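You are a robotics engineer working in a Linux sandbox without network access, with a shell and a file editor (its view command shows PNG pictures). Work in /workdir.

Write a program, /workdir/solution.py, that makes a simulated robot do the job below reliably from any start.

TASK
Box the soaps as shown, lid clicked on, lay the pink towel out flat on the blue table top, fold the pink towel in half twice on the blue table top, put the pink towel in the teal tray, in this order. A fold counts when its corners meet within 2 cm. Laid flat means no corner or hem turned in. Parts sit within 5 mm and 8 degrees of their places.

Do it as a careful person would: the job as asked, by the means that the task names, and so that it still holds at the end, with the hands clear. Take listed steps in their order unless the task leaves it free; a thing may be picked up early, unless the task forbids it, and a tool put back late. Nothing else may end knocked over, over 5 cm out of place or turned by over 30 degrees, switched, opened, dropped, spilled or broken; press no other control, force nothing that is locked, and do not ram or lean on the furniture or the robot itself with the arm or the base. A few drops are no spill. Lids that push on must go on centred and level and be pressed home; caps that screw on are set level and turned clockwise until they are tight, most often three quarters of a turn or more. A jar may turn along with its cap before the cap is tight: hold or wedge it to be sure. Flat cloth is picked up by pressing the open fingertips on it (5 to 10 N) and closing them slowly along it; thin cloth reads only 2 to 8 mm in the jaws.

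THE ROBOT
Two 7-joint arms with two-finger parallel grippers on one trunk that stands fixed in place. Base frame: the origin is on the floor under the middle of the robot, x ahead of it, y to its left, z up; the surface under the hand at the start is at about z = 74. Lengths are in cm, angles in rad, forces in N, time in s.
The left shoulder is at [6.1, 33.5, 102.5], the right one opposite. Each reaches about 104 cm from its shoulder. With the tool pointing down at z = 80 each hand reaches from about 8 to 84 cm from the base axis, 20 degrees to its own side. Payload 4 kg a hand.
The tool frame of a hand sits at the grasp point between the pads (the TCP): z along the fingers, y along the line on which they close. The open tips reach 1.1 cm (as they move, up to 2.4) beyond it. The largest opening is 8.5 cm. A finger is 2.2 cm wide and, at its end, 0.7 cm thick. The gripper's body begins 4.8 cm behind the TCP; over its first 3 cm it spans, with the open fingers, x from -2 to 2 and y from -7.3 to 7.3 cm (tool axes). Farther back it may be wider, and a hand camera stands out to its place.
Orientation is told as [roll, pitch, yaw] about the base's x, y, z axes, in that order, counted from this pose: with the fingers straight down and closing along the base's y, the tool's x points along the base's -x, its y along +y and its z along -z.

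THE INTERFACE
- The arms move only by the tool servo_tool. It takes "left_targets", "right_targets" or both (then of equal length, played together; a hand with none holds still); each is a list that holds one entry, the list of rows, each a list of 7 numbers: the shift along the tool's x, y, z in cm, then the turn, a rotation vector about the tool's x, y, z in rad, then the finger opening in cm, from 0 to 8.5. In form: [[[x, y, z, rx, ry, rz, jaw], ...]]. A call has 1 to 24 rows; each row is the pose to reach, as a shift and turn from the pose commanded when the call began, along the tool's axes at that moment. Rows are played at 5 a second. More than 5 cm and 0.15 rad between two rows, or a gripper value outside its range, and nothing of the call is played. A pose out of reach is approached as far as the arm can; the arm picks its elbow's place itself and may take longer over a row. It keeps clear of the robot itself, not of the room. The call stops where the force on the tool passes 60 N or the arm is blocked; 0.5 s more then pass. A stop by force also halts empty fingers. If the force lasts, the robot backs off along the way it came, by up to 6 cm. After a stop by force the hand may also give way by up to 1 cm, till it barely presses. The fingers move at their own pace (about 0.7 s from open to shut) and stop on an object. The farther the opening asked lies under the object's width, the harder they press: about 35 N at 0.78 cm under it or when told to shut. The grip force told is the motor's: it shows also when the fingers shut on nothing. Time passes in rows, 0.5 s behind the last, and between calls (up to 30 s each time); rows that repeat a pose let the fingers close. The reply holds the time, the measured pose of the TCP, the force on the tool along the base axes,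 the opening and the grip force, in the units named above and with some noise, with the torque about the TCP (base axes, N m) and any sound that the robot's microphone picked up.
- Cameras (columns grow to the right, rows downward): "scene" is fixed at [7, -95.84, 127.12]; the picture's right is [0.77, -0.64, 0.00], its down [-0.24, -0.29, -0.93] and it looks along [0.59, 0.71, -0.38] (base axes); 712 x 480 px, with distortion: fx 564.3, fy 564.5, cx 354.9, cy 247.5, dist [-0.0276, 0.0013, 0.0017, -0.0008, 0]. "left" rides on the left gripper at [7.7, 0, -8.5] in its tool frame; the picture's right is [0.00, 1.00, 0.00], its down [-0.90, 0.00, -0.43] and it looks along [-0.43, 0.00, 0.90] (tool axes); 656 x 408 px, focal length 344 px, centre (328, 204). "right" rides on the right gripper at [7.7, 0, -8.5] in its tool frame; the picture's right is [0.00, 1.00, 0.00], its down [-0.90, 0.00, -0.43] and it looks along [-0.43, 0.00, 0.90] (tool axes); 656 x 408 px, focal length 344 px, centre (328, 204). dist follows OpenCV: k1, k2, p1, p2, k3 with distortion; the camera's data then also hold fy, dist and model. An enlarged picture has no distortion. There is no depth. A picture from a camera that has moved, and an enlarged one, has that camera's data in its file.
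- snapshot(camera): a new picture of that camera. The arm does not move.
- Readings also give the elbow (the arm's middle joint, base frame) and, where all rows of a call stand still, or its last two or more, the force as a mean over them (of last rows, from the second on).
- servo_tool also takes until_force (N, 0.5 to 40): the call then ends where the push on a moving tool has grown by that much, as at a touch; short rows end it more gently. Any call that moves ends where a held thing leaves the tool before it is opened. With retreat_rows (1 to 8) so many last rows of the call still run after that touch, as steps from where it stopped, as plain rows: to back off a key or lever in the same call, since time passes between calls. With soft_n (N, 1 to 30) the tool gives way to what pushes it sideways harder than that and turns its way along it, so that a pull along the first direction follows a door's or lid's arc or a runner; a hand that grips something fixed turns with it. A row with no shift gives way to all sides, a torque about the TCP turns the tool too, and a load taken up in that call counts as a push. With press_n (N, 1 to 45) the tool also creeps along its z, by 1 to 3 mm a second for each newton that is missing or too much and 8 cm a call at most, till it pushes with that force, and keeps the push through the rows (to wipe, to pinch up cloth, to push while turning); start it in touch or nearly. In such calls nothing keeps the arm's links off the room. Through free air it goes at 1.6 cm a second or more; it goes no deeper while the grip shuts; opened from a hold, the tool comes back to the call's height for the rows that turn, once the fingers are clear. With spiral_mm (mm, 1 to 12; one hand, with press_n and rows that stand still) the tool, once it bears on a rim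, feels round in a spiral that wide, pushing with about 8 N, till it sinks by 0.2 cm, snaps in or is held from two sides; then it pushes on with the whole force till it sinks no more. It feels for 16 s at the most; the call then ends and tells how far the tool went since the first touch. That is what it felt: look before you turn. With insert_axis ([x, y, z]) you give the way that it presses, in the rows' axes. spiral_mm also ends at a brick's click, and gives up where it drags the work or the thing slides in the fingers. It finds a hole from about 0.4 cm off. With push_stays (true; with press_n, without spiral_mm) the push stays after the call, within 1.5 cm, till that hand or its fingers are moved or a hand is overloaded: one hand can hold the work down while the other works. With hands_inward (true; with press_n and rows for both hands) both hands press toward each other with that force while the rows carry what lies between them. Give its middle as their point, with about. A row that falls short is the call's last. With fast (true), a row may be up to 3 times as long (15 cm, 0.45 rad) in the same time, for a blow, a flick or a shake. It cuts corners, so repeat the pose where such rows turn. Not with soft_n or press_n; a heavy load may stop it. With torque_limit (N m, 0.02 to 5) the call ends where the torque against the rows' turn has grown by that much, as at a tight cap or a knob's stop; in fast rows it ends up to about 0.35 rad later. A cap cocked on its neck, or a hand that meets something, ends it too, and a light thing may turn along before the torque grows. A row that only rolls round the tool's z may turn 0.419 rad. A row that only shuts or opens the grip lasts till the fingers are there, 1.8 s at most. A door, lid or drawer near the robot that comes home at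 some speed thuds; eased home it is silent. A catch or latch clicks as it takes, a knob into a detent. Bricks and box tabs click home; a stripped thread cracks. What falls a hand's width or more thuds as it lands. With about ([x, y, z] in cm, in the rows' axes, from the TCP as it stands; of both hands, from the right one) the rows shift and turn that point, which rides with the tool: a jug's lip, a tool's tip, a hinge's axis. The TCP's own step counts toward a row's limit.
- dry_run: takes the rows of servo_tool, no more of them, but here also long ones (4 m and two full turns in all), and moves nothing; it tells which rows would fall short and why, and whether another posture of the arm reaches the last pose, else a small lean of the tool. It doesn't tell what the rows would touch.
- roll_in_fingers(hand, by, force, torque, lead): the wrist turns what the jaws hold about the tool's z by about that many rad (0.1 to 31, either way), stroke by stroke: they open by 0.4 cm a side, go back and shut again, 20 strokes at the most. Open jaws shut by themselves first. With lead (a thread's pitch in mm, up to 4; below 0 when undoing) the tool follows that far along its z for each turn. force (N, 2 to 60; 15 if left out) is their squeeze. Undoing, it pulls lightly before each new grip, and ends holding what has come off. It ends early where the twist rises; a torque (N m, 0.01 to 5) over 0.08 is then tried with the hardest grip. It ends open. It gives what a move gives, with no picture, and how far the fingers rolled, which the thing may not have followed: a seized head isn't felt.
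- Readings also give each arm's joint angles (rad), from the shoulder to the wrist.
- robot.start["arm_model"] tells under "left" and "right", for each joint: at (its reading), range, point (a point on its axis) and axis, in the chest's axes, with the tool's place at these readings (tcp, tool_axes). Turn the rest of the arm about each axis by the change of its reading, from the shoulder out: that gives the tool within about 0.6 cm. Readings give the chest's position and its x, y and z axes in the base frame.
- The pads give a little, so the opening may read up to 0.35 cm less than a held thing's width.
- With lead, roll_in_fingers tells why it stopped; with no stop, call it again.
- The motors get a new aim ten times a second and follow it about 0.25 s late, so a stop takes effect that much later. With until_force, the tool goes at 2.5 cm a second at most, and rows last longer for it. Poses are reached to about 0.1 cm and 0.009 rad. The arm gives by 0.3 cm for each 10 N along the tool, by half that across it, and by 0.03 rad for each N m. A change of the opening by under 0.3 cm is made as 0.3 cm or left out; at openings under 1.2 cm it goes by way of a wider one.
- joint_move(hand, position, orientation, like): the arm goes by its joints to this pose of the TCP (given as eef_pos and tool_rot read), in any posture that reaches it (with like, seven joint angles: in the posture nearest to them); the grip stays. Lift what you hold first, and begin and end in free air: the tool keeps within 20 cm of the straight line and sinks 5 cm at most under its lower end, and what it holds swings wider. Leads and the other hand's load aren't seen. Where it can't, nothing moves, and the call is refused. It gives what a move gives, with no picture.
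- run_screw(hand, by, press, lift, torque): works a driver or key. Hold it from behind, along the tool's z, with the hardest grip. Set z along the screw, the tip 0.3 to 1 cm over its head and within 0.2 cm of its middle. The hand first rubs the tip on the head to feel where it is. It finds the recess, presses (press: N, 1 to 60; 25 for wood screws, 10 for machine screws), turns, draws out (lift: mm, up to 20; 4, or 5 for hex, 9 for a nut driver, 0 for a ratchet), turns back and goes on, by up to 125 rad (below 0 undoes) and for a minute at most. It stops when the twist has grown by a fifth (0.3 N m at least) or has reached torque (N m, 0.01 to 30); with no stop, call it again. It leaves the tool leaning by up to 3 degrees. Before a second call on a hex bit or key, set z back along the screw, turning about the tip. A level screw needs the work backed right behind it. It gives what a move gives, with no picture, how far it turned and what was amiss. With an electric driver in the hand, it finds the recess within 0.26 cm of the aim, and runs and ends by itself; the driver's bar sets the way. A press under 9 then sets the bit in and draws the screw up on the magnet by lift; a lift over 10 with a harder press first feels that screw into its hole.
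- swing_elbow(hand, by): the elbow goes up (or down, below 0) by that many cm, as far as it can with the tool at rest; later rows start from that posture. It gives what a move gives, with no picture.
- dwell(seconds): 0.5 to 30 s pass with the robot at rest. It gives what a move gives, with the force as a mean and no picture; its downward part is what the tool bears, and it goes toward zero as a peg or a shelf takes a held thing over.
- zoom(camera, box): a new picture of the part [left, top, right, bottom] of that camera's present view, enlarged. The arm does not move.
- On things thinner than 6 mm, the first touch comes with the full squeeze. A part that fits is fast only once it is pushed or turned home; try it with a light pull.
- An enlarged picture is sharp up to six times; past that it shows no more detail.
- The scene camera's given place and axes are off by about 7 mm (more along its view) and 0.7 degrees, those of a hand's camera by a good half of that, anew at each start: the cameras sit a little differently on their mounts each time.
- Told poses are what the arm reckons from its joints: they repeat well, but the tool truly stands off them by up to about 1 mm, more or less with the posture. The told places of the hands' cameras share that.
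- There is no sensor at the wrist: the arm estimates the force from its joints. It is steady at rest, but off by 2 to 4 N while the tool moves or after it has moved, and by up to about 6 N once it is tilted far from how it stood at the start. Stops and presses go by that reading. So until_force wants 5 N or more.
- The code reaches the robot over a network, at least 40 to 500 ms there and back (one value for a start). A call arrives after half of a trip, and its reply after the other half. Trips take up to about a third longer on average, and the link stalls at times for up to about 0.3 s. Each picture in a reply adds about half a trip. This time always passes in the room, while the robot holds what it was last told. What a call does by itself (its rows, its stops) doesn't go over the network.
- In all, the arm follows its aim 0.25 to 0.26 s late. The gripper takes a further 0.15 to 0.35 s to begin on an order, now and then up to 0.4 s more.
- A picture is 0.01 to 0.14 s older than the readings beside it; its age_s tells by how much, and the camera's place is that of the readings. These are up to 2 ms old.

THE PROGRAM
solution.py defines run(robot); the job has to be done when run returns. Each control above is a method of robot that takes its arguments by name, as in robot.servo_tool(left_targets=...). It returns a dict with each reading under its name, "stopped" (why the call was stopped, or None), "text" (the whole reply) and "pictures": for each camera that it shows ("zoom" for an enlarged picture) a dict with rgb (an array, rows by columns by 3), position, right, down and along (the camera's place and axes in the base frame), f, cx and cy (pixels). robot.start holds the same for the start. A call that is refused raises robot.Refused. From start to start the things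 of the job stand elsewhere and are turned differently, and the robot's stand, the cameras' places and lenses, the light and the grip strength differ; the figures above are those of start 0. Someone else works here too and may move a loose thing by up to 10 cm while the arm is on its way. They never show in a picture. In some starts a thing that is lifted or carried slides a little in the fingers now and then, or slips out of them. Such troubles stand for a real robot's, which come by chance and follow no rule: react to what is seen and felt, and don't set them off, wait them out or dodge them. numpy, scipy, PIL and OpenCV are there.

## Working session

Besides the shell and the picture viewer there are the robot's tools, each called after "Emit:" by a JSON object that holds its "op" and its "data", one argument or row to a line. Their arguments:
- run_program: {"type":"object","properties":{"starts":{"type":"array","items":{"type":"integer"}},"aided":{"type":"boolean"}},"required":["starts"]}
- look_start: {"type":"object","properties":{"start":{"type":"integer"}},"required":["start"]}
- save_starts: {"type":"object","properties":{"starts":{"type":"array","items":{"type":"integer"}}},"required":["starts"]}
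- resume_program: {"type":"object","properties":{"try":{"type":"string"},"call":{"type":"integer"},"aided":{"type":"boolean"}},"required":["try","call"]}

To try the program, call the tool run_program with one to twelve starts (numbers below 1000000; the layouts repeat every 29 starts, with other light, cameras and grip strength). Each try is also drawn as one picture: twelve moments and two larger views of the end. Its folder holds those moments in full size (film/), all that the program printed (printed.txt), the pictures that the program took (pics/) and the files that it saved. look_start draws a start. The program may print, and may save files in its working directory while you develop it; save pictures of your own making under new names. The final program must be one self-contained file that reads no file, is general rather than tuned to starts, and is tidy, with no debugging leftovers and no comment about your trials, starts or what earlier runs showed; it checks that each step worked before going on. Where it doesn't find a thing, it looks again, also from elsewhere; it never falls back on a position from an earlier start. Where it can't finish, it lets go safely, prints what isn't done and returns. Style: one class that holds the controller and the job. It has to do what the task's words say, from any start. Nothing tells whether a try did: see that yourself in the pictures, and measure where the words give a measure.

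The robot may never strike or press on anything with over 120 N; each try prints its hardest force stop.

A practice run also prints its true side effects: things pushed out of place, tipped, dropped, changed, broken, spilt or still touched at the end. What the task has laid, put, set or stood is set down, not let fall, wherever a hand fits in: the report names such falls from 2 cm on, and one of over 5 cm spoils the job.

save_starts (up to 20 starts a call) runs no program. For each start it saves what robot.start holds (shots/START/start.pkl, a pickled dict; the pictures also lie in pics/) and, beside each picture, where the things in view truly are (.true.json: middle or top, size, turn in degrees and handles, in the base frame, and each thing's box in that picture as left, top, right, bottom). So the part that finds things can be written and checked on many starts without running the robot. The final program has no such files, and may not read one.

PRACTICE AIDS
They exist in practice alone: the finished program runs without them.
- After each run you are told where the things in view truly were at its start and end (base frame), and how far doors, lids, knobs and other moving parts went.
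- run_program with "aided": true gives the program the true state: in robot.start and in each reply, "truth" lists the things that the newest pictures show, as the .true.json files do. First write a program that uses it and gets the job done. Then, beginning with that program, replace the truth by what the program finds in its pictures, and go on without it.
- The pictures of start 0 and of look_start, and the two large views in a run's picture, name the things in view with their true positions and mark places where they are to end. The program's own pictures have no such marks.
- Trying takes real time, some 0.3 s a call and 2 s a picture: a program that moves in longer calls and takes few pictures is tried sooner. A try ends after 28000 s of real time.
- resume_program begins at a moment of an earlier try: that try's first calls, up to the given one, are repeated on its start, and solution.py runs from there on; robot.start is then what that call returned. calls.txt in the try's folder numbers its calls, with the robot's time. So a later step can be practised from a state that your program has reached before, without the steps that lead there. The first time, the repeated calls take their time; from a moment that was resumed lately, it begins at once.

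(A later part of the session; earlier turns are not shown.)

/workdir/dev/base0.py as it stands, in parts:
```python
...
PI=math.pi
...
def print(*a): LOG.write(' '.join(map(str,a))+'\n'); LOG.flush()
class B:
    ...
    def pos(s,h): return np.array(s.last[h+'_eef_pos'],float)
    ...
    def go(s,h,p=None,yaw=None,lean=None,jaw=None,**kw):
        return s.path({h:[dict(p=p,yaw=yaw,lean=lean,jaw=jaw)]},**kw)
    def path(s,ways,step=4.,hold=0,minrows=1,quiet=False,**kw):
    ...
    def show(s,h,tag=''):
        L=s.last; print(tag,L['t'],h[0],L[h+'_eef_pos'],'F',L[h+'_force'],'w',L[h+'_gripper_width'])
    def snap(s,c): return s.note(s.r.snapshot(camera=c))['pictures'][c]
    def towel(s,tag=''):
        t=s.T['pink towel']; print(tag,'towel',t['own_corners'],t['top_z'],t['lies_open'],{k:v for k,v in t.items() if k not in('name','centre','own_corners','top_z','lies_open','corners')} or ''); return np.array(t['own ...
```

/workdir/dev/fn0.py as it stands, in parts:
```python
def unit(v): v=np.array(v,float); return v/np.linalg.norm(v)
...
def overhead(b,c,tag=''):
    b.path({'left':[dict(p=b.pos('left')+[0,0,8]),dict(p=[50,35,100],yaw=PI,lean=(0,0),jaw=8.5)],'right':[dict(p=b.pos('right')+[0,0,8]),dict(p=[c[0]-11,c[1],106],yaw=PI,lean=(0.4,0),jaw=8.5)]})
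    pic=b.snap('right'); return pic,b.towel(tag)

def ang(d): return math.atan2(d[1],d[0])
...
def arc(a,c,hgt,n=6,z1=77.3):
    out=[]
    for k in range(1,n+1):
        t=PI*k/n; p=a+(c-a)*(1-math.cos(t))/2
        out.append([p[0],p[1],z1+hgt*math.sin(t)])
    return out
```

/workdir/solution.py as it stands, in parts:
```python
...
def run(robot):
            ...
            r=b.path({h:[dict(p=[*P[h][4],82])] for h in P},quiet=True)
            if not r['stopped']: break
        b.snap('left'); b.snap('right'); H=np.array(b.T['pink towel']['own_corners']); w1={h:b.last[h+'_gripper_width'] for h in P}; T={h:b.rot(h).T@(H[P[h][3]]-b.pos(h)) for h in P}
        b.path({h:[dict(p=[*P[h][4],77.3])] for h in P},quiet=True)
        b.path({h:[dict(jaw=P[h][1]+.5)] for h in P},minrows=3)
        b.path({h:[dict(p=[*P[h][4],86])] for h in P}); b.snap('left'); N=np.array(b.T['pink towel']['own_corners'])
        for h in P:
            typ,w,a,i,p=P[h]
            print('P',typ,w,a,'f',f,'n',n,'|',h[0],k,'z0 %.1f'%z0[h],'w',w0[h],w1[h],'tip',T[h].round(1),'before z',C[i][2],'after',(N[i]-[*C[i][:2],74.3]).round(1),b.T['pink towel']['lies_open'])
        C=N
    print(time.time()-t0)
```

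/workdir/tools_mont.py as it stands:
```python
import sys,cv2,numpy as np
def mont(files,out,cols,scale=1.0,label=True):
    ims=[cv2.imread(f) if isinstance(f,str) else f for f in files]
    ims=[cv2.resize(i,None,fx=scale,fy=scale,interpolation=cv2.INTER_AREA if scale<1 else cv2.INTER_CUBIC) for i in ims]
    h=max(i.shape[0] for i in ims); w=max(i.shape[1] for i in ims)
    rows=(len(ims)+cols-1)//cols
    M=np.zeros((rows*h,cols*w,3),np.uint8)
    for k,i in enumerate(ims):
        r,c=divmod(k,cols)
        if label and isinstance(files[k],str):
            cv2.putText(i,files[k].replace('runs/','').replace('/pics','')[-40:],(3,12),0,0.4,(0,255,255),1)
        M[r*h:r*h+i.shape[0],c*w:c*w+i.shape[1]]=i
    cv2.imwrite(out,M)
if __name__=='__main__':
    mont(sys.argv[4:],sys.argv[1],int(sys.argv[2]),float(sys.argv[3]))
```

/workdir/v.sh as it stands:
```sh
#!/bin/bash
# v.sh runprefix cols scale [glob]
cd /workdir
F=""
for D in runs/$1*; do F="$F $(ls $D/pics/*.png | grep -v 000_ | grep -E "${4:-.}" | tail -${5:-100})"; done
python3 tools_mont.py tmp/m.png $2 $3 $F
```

Emit:
{"op": "run_program", "data": {
  "starts": [6,35,64,93,122,151,180,209],
  "aided": true
}}

```text
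start 6: the program ran to its end; ended at 224 s after 109 calls; force stops 2, the hardest at 72 N; side effects: wash towel on the floor; picture: runs/010_start6/film.png
truly, at the start (base frame, cm): soap dish middle [57.6, 24.2, 75.1], turned -101.0 degrees; drain grid middle [45.4, 24.2, 75.4], turned -96.0 degrees; green soap middle [41.5, 36.2, 75.2], turned 97.0 degrees; green soap middle [38.6, 26.1, 75.2], turned 96.0 degrees; soap dish lid middle [71.3, 29.7, 75.4], turned -132.0 degrees; pink towel middle [57.8, -6.4, 76.2], its own corners [[67.4, -3.8, 74.5], [61.8, -15.5, 74.3], [61.1, -20.6, 74.5], [54.7, 5.4, 76.2]], 30% lying open; blue table top top [69.2, -3.0, 74.0], turned -90.0 degrees; towel tray top [54.0, -41.7, 74.4], turned -60.0 degrees; leaflet middle [85.7, -1.6, 87.3], turned -85.0 degrees; teal tray middle [54.0, -41.7, 75.7], turned -60.0 degrees
truly, at the end (base frame, cm): soap dish middle [57.6, 24.2, 75.1], turned -101.0 degrees; drain grid middle [45.7, 24.4, 75.4], turned -93.0 degrees; green soap middle [41.5, 36.2, 75.2], turned 97.0 degrees; green soap middle [38.0, 25.7, 75.2], turned 102.0 degrees; soap dish lid middle [71.3, 29.7, 75.4], turned -132.0 degrees; pink towel middle [32.7, 11.2, 1.6], its own corners [[29.9, 27.0, 0.3], [43.6, 5.4, 0.3], [22.5, 9.3, 0.3], [19.6, 12.4, 2.1]], 36% lying open; blue table top top [69.2, -3.0, 74.0], turned -90.0 degrees

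start 35: the program ran to its end; ended at 203 s after 104 calls; force stops 0; side effects: none; picture: runs/010_start35/film.png
truly, at the start (base frame, cm): soap dish middle [57.6, 24.1, 75.1], turned -101.0 degrees; drain grid middle [45.4, 24.2, 75.4], turned -96.0 degrees; green soap middle [41.5, 36.2, 75.2], turned 97.0 degrees; green soap middle [38.6, 26.1, 75.2], turned 96.0 degrees; soap dish lid middle [71.3, 29.7, 75.4], turned -132.0 degrees; pink towel middle [57.8, -6.4, 76.2], its own corners [[67.4, -3.8, 74.5], [61.8, -15.5, 74.3], [61.1, -20.6, 74.5], [54.7, 5.4, 76.2]], 30% lying open; blue table top top [69.2, -3.0, 74.0], turned -90.0 degrees; towel tray top [54.0, -41.7, 74.4], turned -60.0 degrees
truly, at the end (base frame, cm): soap dish middle [57.6, 24.1, 75.1], turned -101.0 degrees; drain grid middle [45.4, 24.2, 75.4], turned -96.0 degrees; green soap middle [41.5, 36.2, 75.2], turned 97.0 degrees; green soap middle [38.6, 26.1, 75.2], turned 96.0 degrees; soap dish lid middle [71.3, 29.7, 75.4], turned -132.0 degrees; pink towel middle [54.7, -4.6, 74.3], its own corners [[38.4, 11.9, 74.9], [42.5, -24.0, 74.5], [71.3, -20.2, 74.3], [66.6, 15.3, 74.5]], 96% lying open; blue table top top [69.2, -3.0, 74.0], turned -90.0 degrees; towel tray top [54.0, -41.7, 74.4], turned -60.0 degrees; teal tray middle [54.0, -41.7, 75.7], turned -60.0 degrees

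start 64: the program ran to its end; ended at 273 s after 108 calls; force stops 1, the hardest at 60 N; side effects: none; picture: runs/010_start64/film.png
truly, at the start (base frame, cm): soap dish middle [57.6, 24.1, 75.1], turned -101.0 degrees; drain grid middle [45.4, 24.2, 75.4], turned -96.0 degrees; green soap middle [41.5, 36.2, 75.2], turned 97.0 degrees; green soap middle [38.6, 26.1, 75.2], turned 96.0 degrees; soap dish lid middle [71.3, 29.7, 75.4], turned -132.0 degrees; pink towel middle [57.8, -6.4, 76.2], its own corners [[67.4, -3.8, 74.5], [61.8, -15.5, 74.3], [61.1, -20.6, 74.5], [54.7, 5.4, 76.2]], 30% lying open; blue table top top [69.2, -3.0, 74.0], turned -90.0 degrees; towel tray top [54.0, -41.7, 74.4], turned -60.0 degrees; teal tray middle [54.0, -41.7, 75.7], turned -60.0 degrees
truly, at the end (base frame, cm): soap dish middle [57.6, 24.2, 75.1], turned -101.0 degrees; drain grid middle [45.0, 25.4, 75.4], turned -97.0 degrees; green soap middle [41.5, 36.2, 75.2], turned 97.0 degrees; green soap middle [39.0, 24.6, 75.2], turned 109.0 degrees; soap dish lid middle [71.3, 29.7, 75.4], turned -132.0 degrees; pink towel middle [48.8, 11.4, 75.3], its own corners [[42.9, 25.2, 74.8], [47.7, -5.8, 74.3], [35.1, 20.1, 74.3], [68.6, 15.3, 74.4]], 46% lying open; blue table top top [69.2, -3.0, 74.0], turned -90.0 degrees; towel tray top [54.0, -41.7, 74.4], turned -60.0 degrees

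start 93: the program ran to its end; ended at 205 s after 104 calls; force stops 0; side effects: none; picture: runs/010_start93/film.png
truly, at the start (base frame, cm): soap dish middle [57.6, 24.1, 75.1], turned -101.0 degrees; drain grid middle [45.4, 24.2, 75.4], turned -96.0 degrees; green soap middle [41.5, 36.2, 75.2], turned 97.0 degrees; green soap middle [38.6, 26.1, 75.2], turned 96.0 degrees; soap dish lid middle [71.3, 29.7, 75.4], turned -132.0 degrees; pink towel middle [57.8, -6.4, 76.2], its own corners [[67.4, -3.8, 74.5], [61.8, -15.5, 74.3], [61.1, -20.6, 74.5], [54.7, 5.4, 76.2]], 30% lying open; blue table top top [69.2, -3.0, 74.0], turned -90.0 degrees; towel tray top [54.0, -41.7, 74.4], turned -60.0 degrees
truly, at the end (base frame, cm): soap dish middle [57.6, 24.1, 75.1], turned -101.0 degrees; drain grid middle [45.4, 24.2, 75.4], turned -96.0 degrees; soap dish lid middle [71.3, 29.7, 75.4], turned -132.0 degrees; pink towel middle [50.6, -5.7, 74.3], its own corners [[35.1, 12.2, 74.3], [37.6, -24.7, 74.5], [64.4, -24.3, 75.3], [63.8, 12.7, 74.3]], 96% lying open; blue table top top [69.2, -3.0, 74.0], turned -90.0 degrees; towel tray top [54.0, -41.7, 74.4], turned -60.0 degrees; teal tray middle [54.0, -41.7, 75.7], turned -60.0 degrees

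start 122: the program ran to its end; ended at 249 s after 103 calls; force stops 0; side effects: none; picture: runs/010_start122/film.png
truly, at the start (base frame, cm): soap dish middle [57.6, 24.1, 75.1], turned -101.0 degrees; drain grid middle [45.4, 24.2, 75.4], turned -96.0 degrees; green soap middle [41.5, 36.2, 75.2], turned 97.0 degrees; green soap middle [38.6, 26.1, 75.2], turned 96.0 degrees; soap dish lid middle [71.3, 29.7, 75.4], turned -132.0 degrees; pink towel middle [57.8, -6.4, 76.2], its own corners [[67.4, -3.8, 74.5], [61.8, -15.5, 74.3], [61.1, -20.6, 74.5], [54.7, 5.4, 76.2]], 30% lying open; blue table top top [69.2, -3.0, 74.0], turned -90.0 degrees; towel tray top [54.0, -41.7, 74.4], turned -60.0 degrees
truly, at the end (base frame, cm): soap dish middle [57.6, 24.1, 75.1], turned -101.0 degrees; drain grid middle [45.4, 24.2, 75.4], turned -96.0 degrees; green soap middle [41.5, 36.2, 75.2], turned 97.0 degrees; green soap middle [38.6, 26.1, 75.2], turned 96.0 degrees; soap dish lid middle [71.3, 29.7, 75.4], turned -132.0 degrees; pink towel middle [51.2, -5.6, 74.3], its own corners [[37.5, 13.6, 74.8], [35.6, -23.0, 74.5], [65.0, -24.9, 74.5], [66.6, 12.7, 74.3]], 99% lying open; blue table top top [69.2, -3.0, 74.0], turned -90.0 degrees; towel tray top [54.0, -41.7, 74.4], turned -60.0 degrees; teal tray middle [54.0, -41.7, 75.7], turned -60.0 degrees

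start 151: the program ran to its end; ended at 221 s after 105 calls; force stops 0; side effects: none; picture: runs/010_start151/film.png
truly, at the start (base frame, cm): soap dish middle [57.6, 24.1, 75.1], turned -101.0 degrees; drain grid middle [45.4, 24.2, 75.4], turned -96.0 degrees; green soap middle [41.5, 36.2, 75.2], turned 97.0 degrees; green soap middle [38.6, 26.1, 75.2], turned 96.0 degrees; soap dish lid middle [71.3, 29.7, 75.4], turned -132.0 degrees; pink towel middle [57.8, -6.4, 76.2], its own corners [[67.4, -3.8, 74.5], [61.8, -15.5, 74.3], [61.1, -20.6, 74.5], [54.7, 5.4, 76.2]], 30% lying open; blue table top top [69.2, -3.0, 74.0], turned -90.0 degrees; towel tray top [54.0, -41.7, 74.4], turned -60.0 degrees; teal tray middle [54.0, -41.7, 75.7], turned -60.0 degrees
truly, at the end (base frame, cm): soap dish middle [57.6, 24.1, 75.1], turned -101.0 degrees; drain grid middle [45.4, 24.2, 75.4], turned -96.0 degrees; green soap middle [41.5, 36.2, 75.2], turned 97.0 degrees; green soap middle [38.6, 26.1, 75.2], turned 96.0 degrees; soap dish lid middle [71.3, 29.7, 75.4], turned -132.0 degrees; pink towel middle [55.0, -4.2, 74.3], its own corners [[39.8, 13.1, 74.3], [42.2, -23.6, 74.8], [71.0, -21.5, 74.3], [68.3, 15.5, 74.7]], 99% lying open; blue table top top [69.2, -3.0, 74.0], turned -90.0 degrees; towel tray top [54.0, -41.7, 74.4], turned -60.0 degrees; teal tray middle [54.0, -41.7, 75.7], turned -60.0 degrees; leaflet middle [85.7, -1.6, 87.3], turned -85.0 degrees

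start 180: the program ran to its end; ended at 230 s after 103 calls; force stops 0; side effects: none; picture: runs/010_start180/film.png
truly, at the start (base frame, cm): soap dish middle [57.6, 24.1, 75.1], turned -101.0 degrees; drain grid middle [45.4, 24.2, 75.4], turned -96.0 degrees; green soap middle [41.5, 36.2, 75.2], turned 97.0 degrees; green soap middle [38.6, 26.1, 75.2], turned 96.0 degrees; soap dish lid middle [71.3, 29.7, 75.4], turned -132.0 degrees; pink towel middle [57.8, -6.4, 76.2], its own corners [[67.4, -3.8, 74.5], [61.8, -15.5, 74.3], [61.1, -20.6, 74.5], [54.7, 5.4, 76.2]], 30% lying open; blue table top top [69.2, -3.0, 74.0], turned -90.0 degrees; towel tray top [54.0, -41.7, 74.4], turned -60.0 degrees; teal tray middle [54.0, -41.7, 75.7], turned -60.0 degrees; leaflet middle [85.7, -1.6, 87.3], turned -85.0 degrees
truly, at the end (base frame, cm): soap dish middle [57.6, 24.1, 75.1], turned -101.0 degrees; drain grid middle [45.4, 24.2, 75.4], turned -96.0 degrees; green soap middle [41.5, 36.2, 75.2], turned 97.0 degrees; green soap middle [38.6, 26.1, 75.2], turned 96.0 degrees; soap dish lid middle [71.3, 29.7, 75.4], turned -132.0 degrees; pink towel middle [53.9, -4.5, 74.4], its own corners [[39.3, 13.8, 76.2], [39.7, -22.6, 75.3], [68.8, -22.6, 74.5], [67.1, 14.8, 74.3]], 97% lying open; blue table top top [69.2, -3.0, 74.0], turned -90.0 degrees; teal tray middle [54.0, -41.7, 75.7], turned -60.0 degrees; leaflet middle [85.7, -1.6, 87.3], turned -85.0 degrees

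start 209: the program ran to its end; ended at 266 s after 105 calls; force stops 0; side effects: none; picture: runs/010_start209/film.png
truly, at the start (base frame, cm): soap dish middle [57.6, 24.1, 75.1], turned -101.0 degrees; drain grid middle [45.4, 24.2, 75.4], turned -96.0 degrees; green soap middle [41.5, 36.2, 75.2], turned 97.0 degrees; green soap middle [38.6, 26.1, 75.2], turned 96.0 degrees; soap dish lid middle [71.3, 29.7, 75.4], turned -132.0 degrees; pink towel middle [57.8, -6.4, 76.2], its own corners [[67.4, -3.8, 74.5], [61.8, -15.5, 74.3], [61.1, -20.6, 74.5], [54.7, 5.4, 76.2]], 30% lying open; blue table top top [69.2, -3.0, 74.0], turned -90.0 degrees; towel tray top [54.0, -41.7, 74.4], turned -60.0 degrees
truly, at the end (base frame, cm): soap dish middle [57.6, 24.1, 75.1], turned -101.0 degrees; drain grid middle [45.4, 24.2, 75.4], turned -96.0 degrees; green soap middle [41.5, 36.2, 75.2], turned 97.0 degrees; green soap middle [38.6, 26.1, 75.2], turned 96.0 degrees; soap dish lid middle [71.3, 29.7, 75.4], turned -132.0 degrees; pink towel middle [54.8, -6.9, 74.3], its own corners [[40.6, 11.7, 74.3], [40.0, -24.8, 74.9], [69.1, -25.4, 74.4], [69.7, 11.5, 74.3]], 98% lying open; blue table top top [69.2, -3.0, 74.0], turned -90.0 degrees; teal tray middle [54.0, -41.7, 75.7], turned -60.0 degrees; leaflet middle [85.7, -1.6, 87.3], turned -85.0 degrees
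```

```bash
cd /workdir; P=$(ls runs | tail -1 | cut -c1-3); grep -h '^flat' runs/$P*/log.txt; tail -qn1 runs/$P*/log.txt | cut -c1-6 | tr '\n' ' '; echo; grep -h '^P' runs/$P*/log.txt | sort | tr -s ' ' | cut -c3- | sed 's/before z/bz/; s/after/af/'
```

```text
flat towel [[38.5, 14.1, 74.3], [39.3, -23.4, 74.8], [67.9, -22.6, 74.3], [67.2, 14.3, 74.3]] 75.1 0.98 
flat towel [[41.3, 16.7, 74.3], [38.6, -21.0, 74.8], [67.6, -22.0, 74.3], [70.2, 14.2, 74.3]] 75.7 0.98 
flat towel [[38.6, 15.0, 74.3], [38.7, -22.6, 74.7], [67.2, -20.5, 75.5], [67.3, 13.9, 74.3]] 76.8 0.94 
flat towel [[38.2, 14.1, 74.3], [41.2, -23.7, 74.7], [70.2, -21.5, 74.3], [67.2, 14.3, 74.3]] 75.4 0.96 
flat towel [[38.3, 12.1, 74.3], [43.7, -25.2, 74.8], [62.4, -20.2, 77.5], [67.5, 14.2, 74.3]] 77.5 0.92 
flat towel [[39.3, 18.8, 74.6], [31.1, 6.9, 60.5], [33.6, 24.4, 74.3], [66.4, 11.2, 75.9]] 77.6 0.36 
flat towel [[40.7, 23.1, 74.3], [49.3, 0.5, 74.3], [33.2, 21.7, 74.3], [66.7, 15.2, 74.7]] 78.8 0.39 
flat towel [[38.4, 13.9, 74.3], [39.7, -23.8, 74.8], [67.7, -23.1, 74.3], [67.7, 14.1, 74.3]] 75.3 0.98 
722.97 541.76 663.92 787.65 594.46 598.56 912.09 617.44 
D 3.5 1.8 f 10.0 n 14 | r 0 z0 76.5 w 0.27 0.27 tip [1.4 0.9 3.5] bz 74.3 af [ 0.2 -1.4 0.5] 0.39
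D 3.5 1.8 f 15.0 n 6 | l 7 z0 76.5 w 0.4 0.4 tip [2.1 0.1 1.3] bz 74.3 af [-1.5 -1.4 0.6] 0.96
D 3.5 1.8 f 6.0 n 6 | l 5 z0 82.2 w 2.32 0.0 tip [ 2.2 -0.4 7.7] bz 74.3 af [0. 0. 0.] 0.96
D 3.5 1.8 f 6.0 n 6 | r 4 z0 76.7 w 0.35 0.32 tip [1.5 0. 1.1] bz 74.7 af [ 0.6 -0.1 1.3] 0.98
D 3.5 2.6 f 15.0 n 14 | l 0 z0 76.6 w 0.0 0.0 tip [3.3 1.1 6.6] bz 74.3 af [ 1.4 -0.3 0. ] 0.98
D 3.5 2.6 f 15.0 n 14 | l 3 z0 77.1 w 0.44 0.4 tip [2.2 0.2 1.1] bz 74.8 af [-0.3 0. 0.8] 0.4
D 3.5 2.6 f 6.0 n 6 | l 4 z0 77.7 w 0.0 0.0 tip [ 7.4 -2.6 81.4] bz 0.3 af [ 0. 0. -74.] 0.36
D 3.5 3.4 f 10.0 n 14 | l 3 z0 76.6 w 0.38 0.38 tip [3.4 0.1 1.2] bz 74.6 af [-1.3 -0.6 0.4] 0.99
D 3.5 3.4 f 10.0 n 6 | l 4 z0 76.6 w 0.0 0.0 tip [3.9 1.3 7.7] bz 74.3 af [ 1.2 -0.6 0. ] 0.99
D 3.5 3.4 f 10.0 n 6 | r 1 z0 82.0 w 0.0 0.0 tip [3.3 0.5 7.3] bz 74.8 af [0. 0. 0.5] 0.99
D 3.5 3.4 f 15.0 n 14 | l 4 z0 76.6 w 0.16 0.0 tip [3.5 1.5 6.6] bz 74.3 af [ 1.2 -0.9 0. ] 0.95
D 3.5 3.4 f 6.0 n 6 | r 2 z0 76.7 w 0.61 0.55 tip [3.4 0.3 1.5] bz 74.3 af [0.7 0. 0.1] 0.98
D 4.5 1.8 f 10.0 n 6 | l 1 z0 81.7 w 0.0 0.0 tip [ 2.4 -1.3 7.5] bz 74.3 af [0. 0. 0.] 0.99
D 4.5 1.8 f 10.0 n 6 | r 4 z0 76.5 w 0.37 0.37 tip [1.8 0.1 1.4] bz 74.3 af [0.4 0. 1.6] 0.96
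D 4.5 1.8 f 15.0 n 14 | l 6 z0 82.1 w 4.2 0.0 tip [ 9.5 -29.4 77.7] bz 0.3 af [ 0. 0. -74.] 0.36
D 4.5 1.8 f 6.0 n 14 | l 1 z0 76.6 w 0.35 0.35 tip [ 1.9 -0. 1.9] bz 74.3 af [-1.1 -0.2 0.3] 1.0
D 4.5 2.6 f 10.0 n 14 | l 1 z0 77.0 w 3.08 3.08 tip [ 0.8 -12.2 9.2] bz 74.3 af [-12.3 -13.7 -69.6] 0.29
D 4.5 2.6 f 10.0 n 14 | r 2 z0 76.5 w 0.38 0.38 tip [ 2.5 -0.2 1.1] bz 75.2 af [1.1 1. 0.5] 0.97
D 4.5 2.6 f 10.0 n 14 | r 5 z0 83.2 w 0.0 0.0 tip [ -7.9 -20.5 79.2] bz 0.3 af [ 0. 0. -74.] 0.36
D 4.5 2.6 f 10.0 n 6 | l 4 z0 76.5 w 0.64 0.0 tip [2.9 2.3 7.7] bz 74.3 af [ 1.8 -1.5 0. ] 0.96
D 4.5 2.6 f 15.0 n 14 | r 4 z0 76.5 w 0.39 0.39 tip [2.6 0.1 1.2] bz 74.3 af [-0.2 -0.4 2. ] 0.95
D 4.5 2.6 f 6.0 n 14 | l 3 z0 82.3 w 3.89 0.0 tip [ 3. -0.8 7.8] bz 74.3 af [0. 0. 0.] 0.98
D 4.5 3.4 f 10.0 n 14 | l 5 z0 76.5 w 0.38 0.38 tip [3.4 0. 1.1] bz 74.5 af [-0.4 -0.1 1.5] 0.98
D 4.5 3.4 f 10.0 n 6 | l 7 z0 76.5 w 0.64 0.37 tip [ 3.3 -0.1 1.2] bz 74.4 af [-0.7 -0.3 1.9] 0.97
D 4.5 3.4 f 10.0 n 6 | r 5 z0 76.5 w 0.36 0.31 tip [3.1 1.2 2.9] bz 74.4 af [-1.6 0.4 0.2] 0.99
D 4.5 3.4 f 10.0 n 6 | r 5 z0 76.6 w 0.0 0.0 tip [3. 3.7 7.6] bz 74.7 af [-2.2 3. 0.1] 0.96
D 4.5 3.4 f 15.0 n 14 | r 6 z0 81.7 w 4.15 0.0 tip [-29. -24. 73.9] bz 0.3 af [ 0. 0. -74.] 0.36
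D 4.5 3.4 f 15.0 n 6 | l 2 z0 76.5 w 0.83 0.0 tip [2.4 4.7 7.7] bz 74.3 af [ 2.6 -4.1 0. ] 0.96
D 4.5 3.4 f 15.0 n 6 | r 6 z0 76.5 w 0.67 0.64 tip [ 3.2 -1.2 1.9] bz 74.9 af [0.8 0.4 0.4] 0.97
D 4.5 3.4 f 6.0 n 14 | r 3 z0 82.0 w 3.83 0.0 tip [3.3 0.1 7.2] bz 74.8 af [0. 0. 0.5] 0.98
D 5.5 1.8 f 10.0 n 14 | l 2 z0 76.3 w 0.38 0.35 tip [ 1.9 -0. 1.9] bz 74.3 af [ 0.8 -0.2 0. ] 0.97
D 5.5 1.8 f 10.0 n 14 | r 3 z0 76.2 w 0.48 0.48 tip [1.8 0. 2.4] bz 74.7 af [-1.2 -0.5 0.2] 0.99
D 5.5 1.8 f 10.0 n 6 | l 7 z0 76.2 w 0.48 0.45 tip [ 1.7 -0.1 1.2] bz 74.6 af [-1.7 -0.8 0.5] 0.99
D 5.5 1.8 f 15.0 n 14 | l 5 z0 77.0 w 0.67 0.63 tip [1.3 0.1 0.8] bz 75.7 af [0.1 0.7 1.1] 0.44
D 5.5 1.8 f 15.0 n 14 | r 5 z0 76.1 w 0.55 0.37 tip [1.9 0. 1.2] bz 74.6 af [-1.9 0.1 0.2] 0.97
D 5.5 1.8 f 15.0 n 14 | r 6 z0 76.2 w 0.41 0.41 tip [ 1.6 -0.1 0. ] bz 74.3 af [-0.5 -0.5 1.7] 0.97
D 5.5 1.8 f 15.0 n 6 | l 3 z0 76.2 w 0.53 0.48 tip [2.3 0. 1.5] bz 74.3 af [-2.1 0.3 0.2] 0.97
D 5.5 1.8 f 6.0 n 6 | r 5 z0 82.1 w 3.68 0.0 tip [ 1.8 -0. 7.2] bz 74.8 af [0. 0. 0.5] 0.96
D 5.5 2.6 f 10.0 n 6 | l 3 z0 76.3 w 0.53 0.53 tip [ 2.5 -0.2 0.6] bz 74.3 af [-2.1 -1. 0.5] 0.98
D 5.5 2.6 f 15.0 n 14 | l 5 z0 76.2 w 0.44 0.44 tip [ 2.3 -0.1 0.3] bz 74.4 af [-1.4 -1.1 1.7] 0.97
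D 5.5 3.4 f 10.0 n 6 | r 1 z0 76.3 w 0.81 0.0 tip [2.3 4.2 7.7] bz 74.8 af [-2.2 3.8 0.1] 0.97
D 5.5 3.4 f 15.0 n 14 | r 2 z0 76.1 w 0.0 0.0 tip [ 4.7 2.6 81. ] bz 0.2 af [ 0.9 -1.2 -74. ] 0.36
D 5.5 3.4 f 15.0 n 6 | l 6 z0 76.3 w 0.38 0.38 tip [3.2 0.7 1.8] bz 74.3 af [ 1.3 -0.9 0.2] 0.97
D 5.5 3.4 f 6.0 n 14 | l 6 z0 76.4 w 0.36 0.36 tip [3.2 0.7 2. ] bz 74.3 af [0.6 0.4 0.1] 0.96
D 5.5 3.4 f 6.0 n 14 | r 4 z0 76.5 w 0.61 0.49 tip [ 2.8 -0.1 0.1] bz 74.4 af [1. 1.1 1.9] 0.96
E 3.5 1.0 f 15.0 n 14 | r 0 z0 76.6 w 0.38 0.35 tip [ 1.3 -0. 2.5] bz 74.3 af [0.7 0.2 1.4] 0.98
E 3.5 1.0 f 6.0 n 14 | r 2 z0 76.6 w 0.32 0.28 tip [1.4 0.1 2.4] bz 74.3 af [2.7 1.2 0. ] 0.98
E 3.5 1.0 f 6.0 n 6 | r 7 z0 82.4 w 2.88 0.0 tip [-42.5 7.6 71.1] bz 0.3 af [ 0. 0. -74.] 0.36
E 3.5 1.8 f 15.0 n 14 | l 2 z0 75.9 w 0.0 0.0 tip [ 6.2 -1.8 81.1] bz 17.0 af [ -3.6 4. -74. ] 0.36
E 3.5 1.8 f 15.0 n 14 | r 0 z0 76.6 w 0.43 0.43 tip [ 1.3 -0.1 2.6] bz 74.3 af [1.6 0.4 0. ] 0.98
E 3.5 1.8 f 6.0 n 14 | l 5 z0 76.6 w 0.0 0.0 tip [ 1.5 -3. 7.5] bz 74.3 af [-1. -0.6 0. ] 0.99
E 3.5 1.8 f 6.0 n 14 | r 5 z0 76.7 w 0.4 0.4 tip [1.9 0.2 2.5] bz 74.4 af [-1.9 -0.2 0. ] 0.99
E 3.5 1.8 f 6.0 n 6 | l 1 z0 76.6 w 0.44 0.44 tip [ 1.7 -0.1 2.6] bz 74.3 af [-2.1 0. 0. ] 0.98
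E 3.5 2.6 f 6.0 n 6 | l 7 z0 76.8 w 0.79 0.77 tip [ 1.4 -1.4 3.6] bz 74.3 af [-2.6 -0.6 0. ] 0.96
E 3.5 2.6 f 6.0 n 6 | r 1 z0 76.7 w 0.0 0.0 tip [0.9 4.4 7.3] bz 74.8 af [-1.7 0.7 0.4] 0.98
E 4.5 1.0 f 10.0 n 6 | r 4 z0 76.4 w 0.64 0.0 tip [-1.3 -2.9 7.7] bz 74.3 af [1.8 3.2 0. ] 0.99
E 4.5 1.0 f 10.0 n 6 | r 7 z0 76.4 w 0.71 0.23 tip [0.8 0.1 0.9] bz 74.6 af [-1.6 0.9 1. ] 0.97
E 4.5 1.0 f 15.0 n 14 | l 0 z0 76.4 w 0.91 0.31 tip [1.3 0.1 2.9] bz 74.3 af [ 1.6 -0.2 0. ] 0.98
E 4.5 1.0 f 15.0 n 6 | r 6 z0 76.5 w 0.81 0.41 tip [ 1.6 -0.1 3.1] bz 76.2 af [ 2.4 -0.2 0. ] 0.99
E 4.5 1.0 f 6.0 n 14 | r 6 z0 76.7 w 0.32 0.27 tip [ 2.6 -0.6 3.3] bz 74.3 af [ 1.2 -1.3 0. ] 0.46
E 4.5 1.8 f 10.0 n 14 | r 0 z0 82.4 w 0.0 0.0 tip [ 1.1 -2.2 5.1] bz 75.9 af [ 0. -0.2 0.3] 0.37
E 4.5 1.8 f 15.0 n 14 | l 6 z0 76.4 w 0.53 0.36 tip [0.2 0.1 2. ] bz 74.3 af [ 1.8 -2. 0. ] 0.97
E 4.5 1.8 f 15.0 n 6 | l 0 z0 76.5 w 0.47 0.44 tip [1.6 0.1 2.2] bz 74.3 af [ 1.9 -0.3 0. ] 0.97
E 4.5 1.8 f 15.0 n 6 | r 2 z0 76.5 w 0.61 0.4 tip [2.1 0. 2.5] bz 74.6 af [-1.2 -1.9 0. ] 0.4
E 4.5 2.6 f 10.0 n 14 | l 0 z0 81.6 w 0.0 0.0 tip [1.7 2.6 7.4] bz 74.6 af [0.6 0.1 0.5] 0.37
E 4.5 2.6 f 10.0 n 14 | r 5 z0 76.5 w 0.38 0.38 tip [1.3 1.6 3.5] bz 75.2 af [-3.1 1.1 0.4] 0.98
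E 5.5 1.0 f 15.0 n 14 | l 4 z0 76.3 w 0.4 0.27 tip [3.2 1.6 0. ] bz 74.7 af [1.6 0.9 0.5] 0.45
E 5.5 1.0 f 6.0 n 14 | l 6 z0 76.3 w 0.32 0.28 tip [ 0.6 -0. 1.2] bz 74.3 af [ 3.2 -1.8 0. ] 0.97
E 5.5 1.0 f 6.0 n 14 | r 0 z0 76.3 w 0.32 0.28 tip [2.5 0.1 1.2] bz 75.5 af [ 2.2 -0.6 1.4] 0.96
E 5.5 1.8 f 10.0 n 14 | l 7 z0 76.2 w 0.39 0.31 tip [-0.2 -0. 0.1] bz 74.3 af [-2.4 -0.8 0. ] 0.98
E 5.5 1.8 f 6.0 n 14 | l 0 z0 76.4 w 0.39 0.39 tip [1.5 0. 2.1] bz 74.3 af [1.8 0.3 0.1] 0.96
E 5.5 2.6 f 10.0 n 6 | l 5 z0 76.3 w 0.67 0.43 tip [ 1.3 -0.1 2.1] bz 74.4 af [-3.1 -0.9 0. ] 0.99
E 5.5 2.6 f 6.0 n 14 | l 2 z0 76.3 w 0.44 0.44 tip [0. 1.5 3.6] bz 74.3 af [ 3.2 -1.5 0.1] 0.99
E 5.5 2.6 f 6.0 n 6 | l 7 z0 76.4 w 0.41 0.35 tip [ 0.1 -0. 2.6] bz 74.3 af [-1.9 -2.4 0. ] 0.99
S 3.5 1.0 f 10.0 n 14 | l 2 z0 76.6 w 0.72 0.41 tip [ 0.7 -0.2 3.4] bz 74.3 af [0.7 0. 0. ] 0.99
S 3.5 1.0 f 10.0 n 6 | r 4 z0 76.6 w 0.79 0.24 tip [1.4 0.2 2.8] bz 74.3 af [ 0.2 -0.1 0. ] 0.99
S 3.5 1.0 f 15.0 n 14 | l 1 z0 76.5 w 0.36 0.07 tip [-3.7 3. 7.7] bz 74.3 af [-2.2 -4. 0. ] 0.98
S 3.5 1.0 f 15.0 n 6 | l 6 z0 76.5 w 0.72 0.23 tip [ 0.7 -0. 0.6] bz 74.4 af [0. 0.5 0.7] 0.99
S 3.5 1.0 f 6.0 n 14 | l 2 z0 76.6 w 0.44 0.32 tip [ 1.4 -0. 3. ] bz 74.3 af [ 1.8 -0.1 0. ] 0.98
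S 3.5 1.0 f 6.0 n 14 | l 6 z0 77.0 w 0.36 0.32 tip [ 1.3 -0.1 4.2] bz 74.9 af [0.8 0. 0. ] 0.46
S 3.5 1.8 f 10.0 n 14 | l 1 z0 81.9 w 0.0 0.0 tip [-2.6 -2.3 7.3] bz 74.3 af [0.5 0.4 0.2] 0.39
S 3.5 1.8 f 10.0 n 14 | r 3 z0 76.6 w 0.38 0.45 tip [-0.8 0. -0.1] bz 75.4 af [-1.7 0. 0.9] 0.99
S 3.5 1.8 f 10.0 n 6 | r 7 z0 76.7 w 0.77 0.8 tip [-1.7 -0.1 2.9] bz 74.8 af [-1.5 0.2 0.2] 0.99
S 3.5 1.8 f 15.0 n 14 | r 1 z0 76.6 w 0.43 0.41 tip [-1.9 0.1 2.6] bz 74.8 af [-1.5 -1.5 0.1] 0.98
S 3.5 1.8 f 15.0 n 14 | r 3 z0 77.8 w 0.0 0.0 tip [-1.5 0.7 5.3] bz 74.6 af [0.2 0.9 0.1] 0.4
S 3.5 1.8 f 15.0 n 6 | l 2 z0 76.7 w 0.4 0.4 tip [ 2.7 -0.1 3.8] bz 75.6 af [ 1.3 -1. 0.3] 0.4
S 3.5 1.8 f 15.0 n 6 | r 3 z0 76.6 w 0.73 0.39 tip [-1.7 0.2 2.6] bz 74.5 af [-0.6 -1.6 0.4] 0.97
S 3.5 1.8 f 6.0 n 14 | l 6 z0 76.6 w 0.44 0.44 tip [ 1.1 -0.1 2.7] bz 74.5 af [0.7 0.1 0.2] 0.97
S 3.5 2.6 f 10.0 n 14 | l 5 z0 83.0 w 0.0 0.0 tip [ -7.1 -16.8 78.6] bz 2.0 af [ -0.1 0. -72.2] 0.36
S 3.5 2.6 f 15.0 n 14 | l 7 z0 77.3 w 0.32 0.27 tip [-1.7 -3.1 3. ] bz 75.2 af [0.2 2.2 0.5] 0.46
S 3.5 2.6 f 15.0 n 6 | l 3 z0 76.6 w 0.0 0.0 tip [-2.6 0.2 7.8] bz 74.3 af [-1.1 -2.8 0. ] 0.97
S 3.5 2.6 f 15.0 n 6 | r 0 z0 80.9 w 0.61 0.0 tip [1.7 2.7 7.7] bz 74.3 af [0.2 0. 0. ] 0.99
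S 3.5 2.6 f 15.0 n 6 | r 1 z0 76.6 w 0.96 0.91 tip [-0.4 1.9 4.3] bz 74.7 af [-1.1 0.6 0.1] 0.98
S 3.5 2.6 f 15.0 n 6 | r 3 z0 76.6 w 1.03 1.01 tip [-0.1 1.8 4.4] bz 74.4 af [-1. 0.1 0. ] 0.97
S 3.5 2.6 f 6.0 n 6 | r 0 z0 76.7 w 0.6 0.52 tip [8.9 2.6 7.3] bz 77.5 af [ 9.7 -0.2 0. ] 0.94
S 3.5 2.6 f 6.0 n 6 | r 7 z0 76.7 w 1.08 1.08 tip [-0.3 2. 4.2] bz 74.5 af [-1.6 0.3 0.2] 0.96
S 4.5 1.0 f 10.0 n 14 | l 0 z0 76.1 w 0.27 0.27 tip [ 1. -0. 1.2] bz 74.7 af [ 0.7 -2.6 1.2] 0.39
S 4.5 1.0 f 6.0 n 14 | r 1 z0 76.5 w 0.16 0.16 tip [-1.4 0. 1.3] bz 74.8 af [-1.1 0.4 1.1] 1.0
S 4.5 1.0 f 6.0 n 14 | r 6 z0 76.5 w 0.37 0.32 tip [1.6 0.1 2.5] bz 74.6 af [0.9 0.1 0.6] 0.97
S 4.5 1.0 f 6.0 n 6 | l 2 z0 76.5 w 0.29 0.29 tip [ 1.3 -0. 1.9] bz 74.3 af [ 0.6 -0.1 0.2] 0.98
S 4.5 1.0 f 6.0 n 6 | l 4 z0 76.5 w 0.0 0.0 tip [2.4 0.6 7.8] bz 74.3 af [ 0.9 -1.6 0. ] 0.98
S 4.5 1.0 f 6.0 n 6 | l 7 z0 82.9 w 3.79 0.0 tip [-12.9 -31.4 76.8] bz 2.1 af [ 0. 0. -72.2] 0.36
S 4.5 1.8 f 10.0 n 14 | l 3 z0 76.3 w 0.48 0.52 tip [-1.4 -0.1 2.3] bz 74.3 af [-1.6 -1.5 0. ] 0.99
S 4.5 1.8 f 10.0 n 6 | l 1 z0 76.4 w 0.81 0.39 tip [-1.6 -0.1 2.4] bz 74.3 af [-0.4 1.9 0. ] 0.97
S 4.5 1.8 f 10.0 n 6 | l 4 z0 76.3 w 0.72 0.6 tip [ 1.4 -0.1 1.6] bz 74.6 af [0.1 2.1 0.3] 0.99
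S 4.5 1.8 f 10.0 n 6 | l 5 z0 76.4 w 0.81 0.44 tip [-1.8 -0.1 2.3] bz 74.3 af [-0.4 1.8 0. ] 0.96
S 4.5 1.8 f 6.0 n 14 | r 6 z0 76.9 w 0.44 0.44 tip [1.4 0. 1.1] bz 76.1 af [2.5 0.5 0.1] 0.96
S 4.5 2.6 f 15.0 n 6 | l 0 z0 80.9 w 0.64 0.0 tip [ 2. -2.2 6.2] bz 74.3 af [0.2 0.2 0. ] 0.99
S 4.5 2.6 f 6.0 n 14 | r 6 z0 76.6 w 0.56 0.56 tip [1.7 0.1 2.7] bz 74.3 af [0.9 1.8 0.1] 0.97
S 4.5 2.6 f 6.0 n 6 | l 0 z0 76.4 w 0.76 0.68 tip [ 0.8 -0.8 3.7] bz 74.3 af [0.8 1.2 0. ] 0.94
S 5.5 1.0 f 10.0 n 14 | r 1 z0 76.5 w 0.43 0.43 tip [-2.2 5.5 15.4] bz 60.5 af [ 11.3 -1.4 -74.1] 0.29
S 5.5 1.0 f 10.0 n 6 | r 3 z0 76.2 w 0.39 0.39 tip [-1.7 0.2 2.4] bz 74.4 af [-1.3 -0.8 0.4] 0.98
S 5.5 1.0 f 15.0 n 14 | r 5 z0 77.7 w 0.0 0.0 tip [-0.2 1. 6.4] bz 74.3 af [0.2 0.8 0. ] 0.44
S 5.5 1.0 f 15.0 n 14 | r 7 z0 77.5 w 0.0 0.0 tip [-1.7 1.6 7.3] bz 74.3 af [-0.3 0.6 0. ] 0.46
S 5.5 1.0 f 15.0 n 6 | r 0 z0 76.3 w 0.47 0.47 tip [1.3 0.1 2.5] bz 74.3 af [ 0.3 -0.9 0. ] 0.97
S 5.5 1.0 f 15.0 n 6 | r 7 z0 76.2 w 0.72 0.44 tip [-0.3 0.1 2.5] bz 74.3 af [-1. -0.5 0.2] 0.96
S 5.5 1.0 f 6.0 n 14 | r 2 z0 76.2 w 0.44 0.44 tip [1.3 0. 2.1] bz 74.3 af [ 0.5 -0.9 0. ] 0.99
S 5.5 1.0 f 6.0 n 6 | r 7 z0 76.8 w 0.52 0.52 tip [-1.5 0.1 2. ] bz 74.8 af [-0.9 -1.3 0.5] 0.99
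S 5.5 1.8 f 10.0 n 14 | r 1 z0 81.7 w 0.04 0.0 tip [-0.9 1.8 6.2] bz 74.3 af [-0.6 0.2 0.8] 0.39
S 5.5 1.8 f 15.0 n 14 | r 4 z0 77.0 w 0.67 0.44 tip [-0.6 1. 3.9] bz 74.3 af [-0.7 -1.8 0. ] 0.45
S 5.5 1.8 f 15.0 n 6 | l 3 z0 82.5 w 0.0 0.0 tip [-0.9 -3.4 77.4] bz 2.0 af [ 0. 0. -72.3] 0.36
S 5.5 1.8 f 6.0 n 14 | l 4 z0 76.2 w 0.32 0.32 tip [-0.9 0. -0. ] bz 74.5 af [0.1 0.4 0.1] 0.96
S 5.5 1.8 f 6.0 n 6 | r 4 z0 76.8 w 0.0 0.0 tip [-0.4 8.4 81.2] bz 0.3 af [ 0. 0. -74.] 0.36
S 5.5 2.6 f 10.0 n 14 | r 2 z0 76.3 w 0.43 0.43 tip [ 1.6 -0. 2.2] bz 74.3 af [1.4 0.8 0. ] 0.99
S 5.5 2.6 f 10.0 n 14 | r 7 z0 76.3 w 0.68 0.44 tip [-1.5 0.1 2.2] bz 74.4 af [-0.8 0.1 0.6] 0.98
S 5.5 2.6 f 15.0 n 6 | l 1 z0 76.3 w 0.44 0.44 tip [-1.6 -0.1 2.5] bz 74.3 af [-0.8 -0.6 0. ] 0.98
S 5.5 2.6 f 15.0 n 6 | r 2 z0 76.2 w 0.57 0.44 tip [1.5 0.1 2. ] bz 74.3 af [ 0. -2. 0.] 0.96
S 5.5 2.6 f 15.0 n 6 | r 3 z0 82.7 w 0.0 0.0 tip [-7.6 9.8 78.7] bz 0.3 af [ 0. 0. -74.] 0.36
```

```bash
cd /workdir
for s in 6 64; do grep -v '^P' runs/010_start$s/log.txt | cut -c1-200 | head -9; done; grep -h '!' runs/010_start{35,93,122,209}/log.txt | cut -c1-190 | sort | uniq -c | sort -rn | head -8
```

```text
 towel [[67.4, -3.8, 74.5], [61.8, -15.5, 74.3], [61.1, -20.6, 74.5], [54.7, 5.4, 76.2]] 80.7 0.3 
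 towel [[67.4, -3.8, 74.5], [61.8, -15.5, 74.3], [61.1, -20.6, 74.5], [54.7, 5.4, 76.2]] 80.7 0.3 
  ! {'stopped': 'stopped in row 1 (right hand): the held thing left the tool; the commanded pose is now the measured one', 'stopped in row 1 (right hand)': 'the held thing left the tool; the commanded
widths [0.24, 0.0]
hang 38.4 -1.0 towel [[50.0, 18.1, 84.8], [52.0, -1.0, 74.3], [51.1, 21.5, 81.1], [51.3, 16.7, 111.1]] 113.4 0.18 
flat towel [[39.3, 18.8, 74.6], [31.1, 6.9, 60.5], [33.6, 24.4, 74.3], [66.4, 11.2, 75.9]] 77.6 0.36 
  ! {'right hand out of reach, approached as f': 'row 11 (row 11: joint 4 at its end (1 is at the shoulder); short by 2.0 cm and 0.0 rad)'}
  ! {'right hand out of reach, approached as f': 'row 2 (row 2: joint 4 at its end (1 is at the shoulder); short by 2.7 cm and 0.0 rad)'}
  ! {'right hand out of reach, approached as f': 'row 6 (row 6: the arm would meet the other arm; short by 1.3 cm and 0.052 rad)'}
 towel [[67.4, -3.8, 74.5], [61.8, -15.5, 74.3], [61.1, -20.6, 74.5], [54.7, 5.4, 76.2]] 80.7 0.3 
 towel [[67.4, -3.8, 74.5], [61.8, -15.5, 74.3], [61.1, -20.6, 74.5], [54.7, 5.4, 76.2]] 80.7 0.3 
  ! {'stopped': 'stopped in row 1 (right hand): the held thing left the tool; the commanded pose is now the measured one', 'stopped in row 1 (right hand)': 'the held thing left the tool; the commanded
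widths [0.48, 0.0]
hang 38.5 0.1 towel [[44.9, 18.9, 83.2], [54.3, -5.7, 74.3], [40.8, 20.1, 78.0], [51.6, 17.0, 109.0]] 109.6 0.22 
flat towel [[40.7, 23.1, 74.3], [49.3, 0.5, 74.3], [33.2, 21.7, 74.3], [66.7, 15.2, 74.7]] 78.8 0.39 
  ! {'left hand out of reach, approached as fa': 'row 6 (row 6: the arm would meet the other arm; short by 3.0 cm and 0.0 rad)'}
  ! {'stops so far': '1'}
  ! {'stops so far': '1'}
      1   ! {'left hand out of reach, approached as fa': "row 1 (row 1: the arm can't take that pose from this posture; short by 0.0 cm and 0.052 rad)", 'right hand out of reach, approached as f': "
```

```bash
cd /workdir; grep -h '!' runs/010_start{151,180}/log.txt | cut -c1-170 | head -3; sed -n '18,24p' runs/009_start93/calls.txt | tr '\n' ';'
cat >> dev/fn0.py <<'E'
def nip(b,G,w=5.5,f=8,n=14,lean=None):
    # G: hand -> (anchor point of inner finger, inward unit, yaw)
    b.path({h:[dict(p=[*(A-u*w/2),84],yaw=yaw,lean=(0,0),jaw=w),dict(p=[*(A-u*w/2),78.])] for h,(A,u,yaw) in G.items()})
    b.path({h:[{}] for h in G},minrows=6,press_n=f)
    for h in G: b.show(h,'pressed')
    for j in range(3):
        r=b.path({h:[dict(p=[*(A-u*0.25),b.pos(h)[2]+0.1],jaw=0)] for h,(A,u,yaw) in G.items()},minrows=n if j==0 else 5,hold=2,press_n=f)
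        if not r['stopped']: break
    for h in G: b.show(h,'shut')
def sortc(C):
    o=np.argsort(C[:,0]); return sorted(o[:2],key=lambda i:-C[i,1]),sorted(o[2:],key=lambda i:-C[i,1])
def fold1(b,C,d=4.5,side=1.6,hgt=9,z1=77.6):
    nearc,farc=sortc(C); G={};E={}
    for k,(h,s) in enumerate((('left',1),('right',-1))):
        u=unit((C[nearc[k]]-C[farc[k]])[:2]); v=np.array([-u[1],u[0]])*s
        G[h]=(C[farc[k]][:2]+u*d+v*side,u,ang(v)); E[h]=C[nearc[k]][:2]-u*d+v*side
    nip(b,G); b.snap('left'); b.snap('right'); b.towel('held')
    b.path({h:[dict(p=p) for p in arc(b.pos(h)[:2],E[h],hgt,z1=z1)] for h in G},step=2); b.snap('left'); b.snap('right'); b.towel('over')
    b.path({h:[dict(jaw=5.)] for h in G},minrows=3)
    return overhead(b,C.mean(0)-[3,0,0],'fold1')
E
cat dev/base0.py dev/fn0.py > solution.py; cat >> solution.py <<'E'
def run(robot):
    b=B(robot); t0=time.time(); b.snap('right'); C=b.towel('start')
    b.go('right',[50,-28,95],PI/2,(0,0))
    pic,C=fold1(b,C); b.snap('scene')
    print(time.time()-t0)
E
```

```text
  ! {'left hand out of reach, approached as fa': 'row 9 (row 9: joint 1 at its end (1 is at the shoulder); short by 0.5 cm and 0.017 rad)'}
  ! {'left hand out of reach, approached as fa': 'row 2 (row 2: joint 1 at its end (1 is at the shoulder); short by 2.2 cm and 0.0 rad)'}
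  ! {'left hand out of reach, approached as fa': 'row 12 (row 12: joint 1 at its end (1 is at the shoulder); short by 0.8 cm and 0.052 rad)'}
18 46.9 s servo_tool;19 50.0 s servo_tool;20 53.3 s servo_tool;21 53.5 s snapshot;22 57.2 s servo_tool;23 60.1 s servo_tool;24 61.8 s servo_tool;
```

Emit:
{"op": "resume_program", "data": {
  "try": "009_start93",
  "call": 21,
  "aided": true
}}

```text
start 93: the program ran to its end; ended at 80 s after 14 calls; force stops 0; side effects: none; picture: runs/011_start93/film.png
truly, at the start (base frame, cm): soap dish middle [57.6, 24.1, 75.1], turned -101.0 degrees; drain grid middle [45.4, 24.2, 75.4], turned -96.0 degrees; green soap middle [41.5, 36.2, 75.2], turned 97.0 degrees; green soap middle [38.6, 26.1, 75.2], turned 96.0 degrees; soap dish lid middle [71.3, 29.7, 75.4], turned -132.0 degrees; pink towel middle [57.8, -6.4, 76.2], its own corners [[67.4, -3.8, 74.5], [61.8, -15.5, 74.3], [61.1, -20.6, 74.5], [54.7, 5.4, 76.2]], 30% lying open; blue table top top [69.2, -3.0, 74.0], turned -90.0 degrees; towel tray top [54.0, -41.7, 74.4], turned -60.0 degrees
truly, at the end (base frame, cm): soap dish middle [57.6, 24.1, 75.1], turned -101.0 degrees; drain grid middle [45.4, 24.2, 75.4], turned -96.0 degrees; green soap middle [41.5, 36.2, 75.2], turned 97.0 degrees; green soap middle [38.6, 26.1, 75.2], turned 96.0 degrees; soap dish lid middle [71.3, 29.7, 75.4], turned -132.0 degrees; pink towel middle [46.8, -4.8, 74.7], its own corners [[38.7, 13.5, 74.3], [41.9, -24.0, 75.2], [46.7, -23.6, 78.0], [44.1, 13.6, 75.7]], 50% lying open; blue table top top [69.2, -3.0, 74.0], turned -90.0 degrees; towel tray top [54.0, -41.7, 74.4], turned -60.0 degrees
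```

```bash
cd /workdir; cat > last.sh <<'E'
#!/bin/bash
cd /workdir; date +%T; D=$(ls runs | tail -1); echo $D; cut -c1-220 runs/$D/log.txt; tail -n 1 runs/$D/calls.txt; ./v.sh $D ${2:-3} ${3:-0.6} . ${1:-6}
E
chmod +x last.sh; ./last.sh
```

```text
17:36:25
011_start93
start towel [[38.3, 13.7, 74.3], [39.8, -23.8, 75.3], [67.8, -23.1, 74.3], [67.7, 14.1, 74.3]] 75.4 0.99 
pressed 63.0 l [65.91, 12.44, 76.84] F [-1.4, -1.0, 1.2] w 5.47
pressed 63.0 r [66.06, -21.45, 76.32] F [-0.5, -1.2, 4.9] w 5.57
shut 66.9 l [63.78, 12.44, 76.67] F [1.3, 0.1, 7.2] w 0.43
shut 66.9 r [63.74, -21.54, 76.72] F [1.9, -1.7, 7.7] w 0.41
held towel [[38.7, 13.8, 74.3], [39.8, -23.8, 75.2], [63.9, -23.0, 74.7], [63.9, 14.0, 74.2]] 76.2 0.91 
over towel [[39.1, 13.7, 74.3], [40.1, -23.8, 75.3], [44.1, -23.6, 75.1], [42.7, 13.5, 75.1]] 77.2 0.5 
fold1 towel [[38.7, 13.5, 74.3], [41.9, -24.0, 75.2], [46.7, -23.6, 78.0], [44.1, 13.6, 75.7]] 78.1 0.5 
62.94533681869507
35 80.2 s snapshot
```

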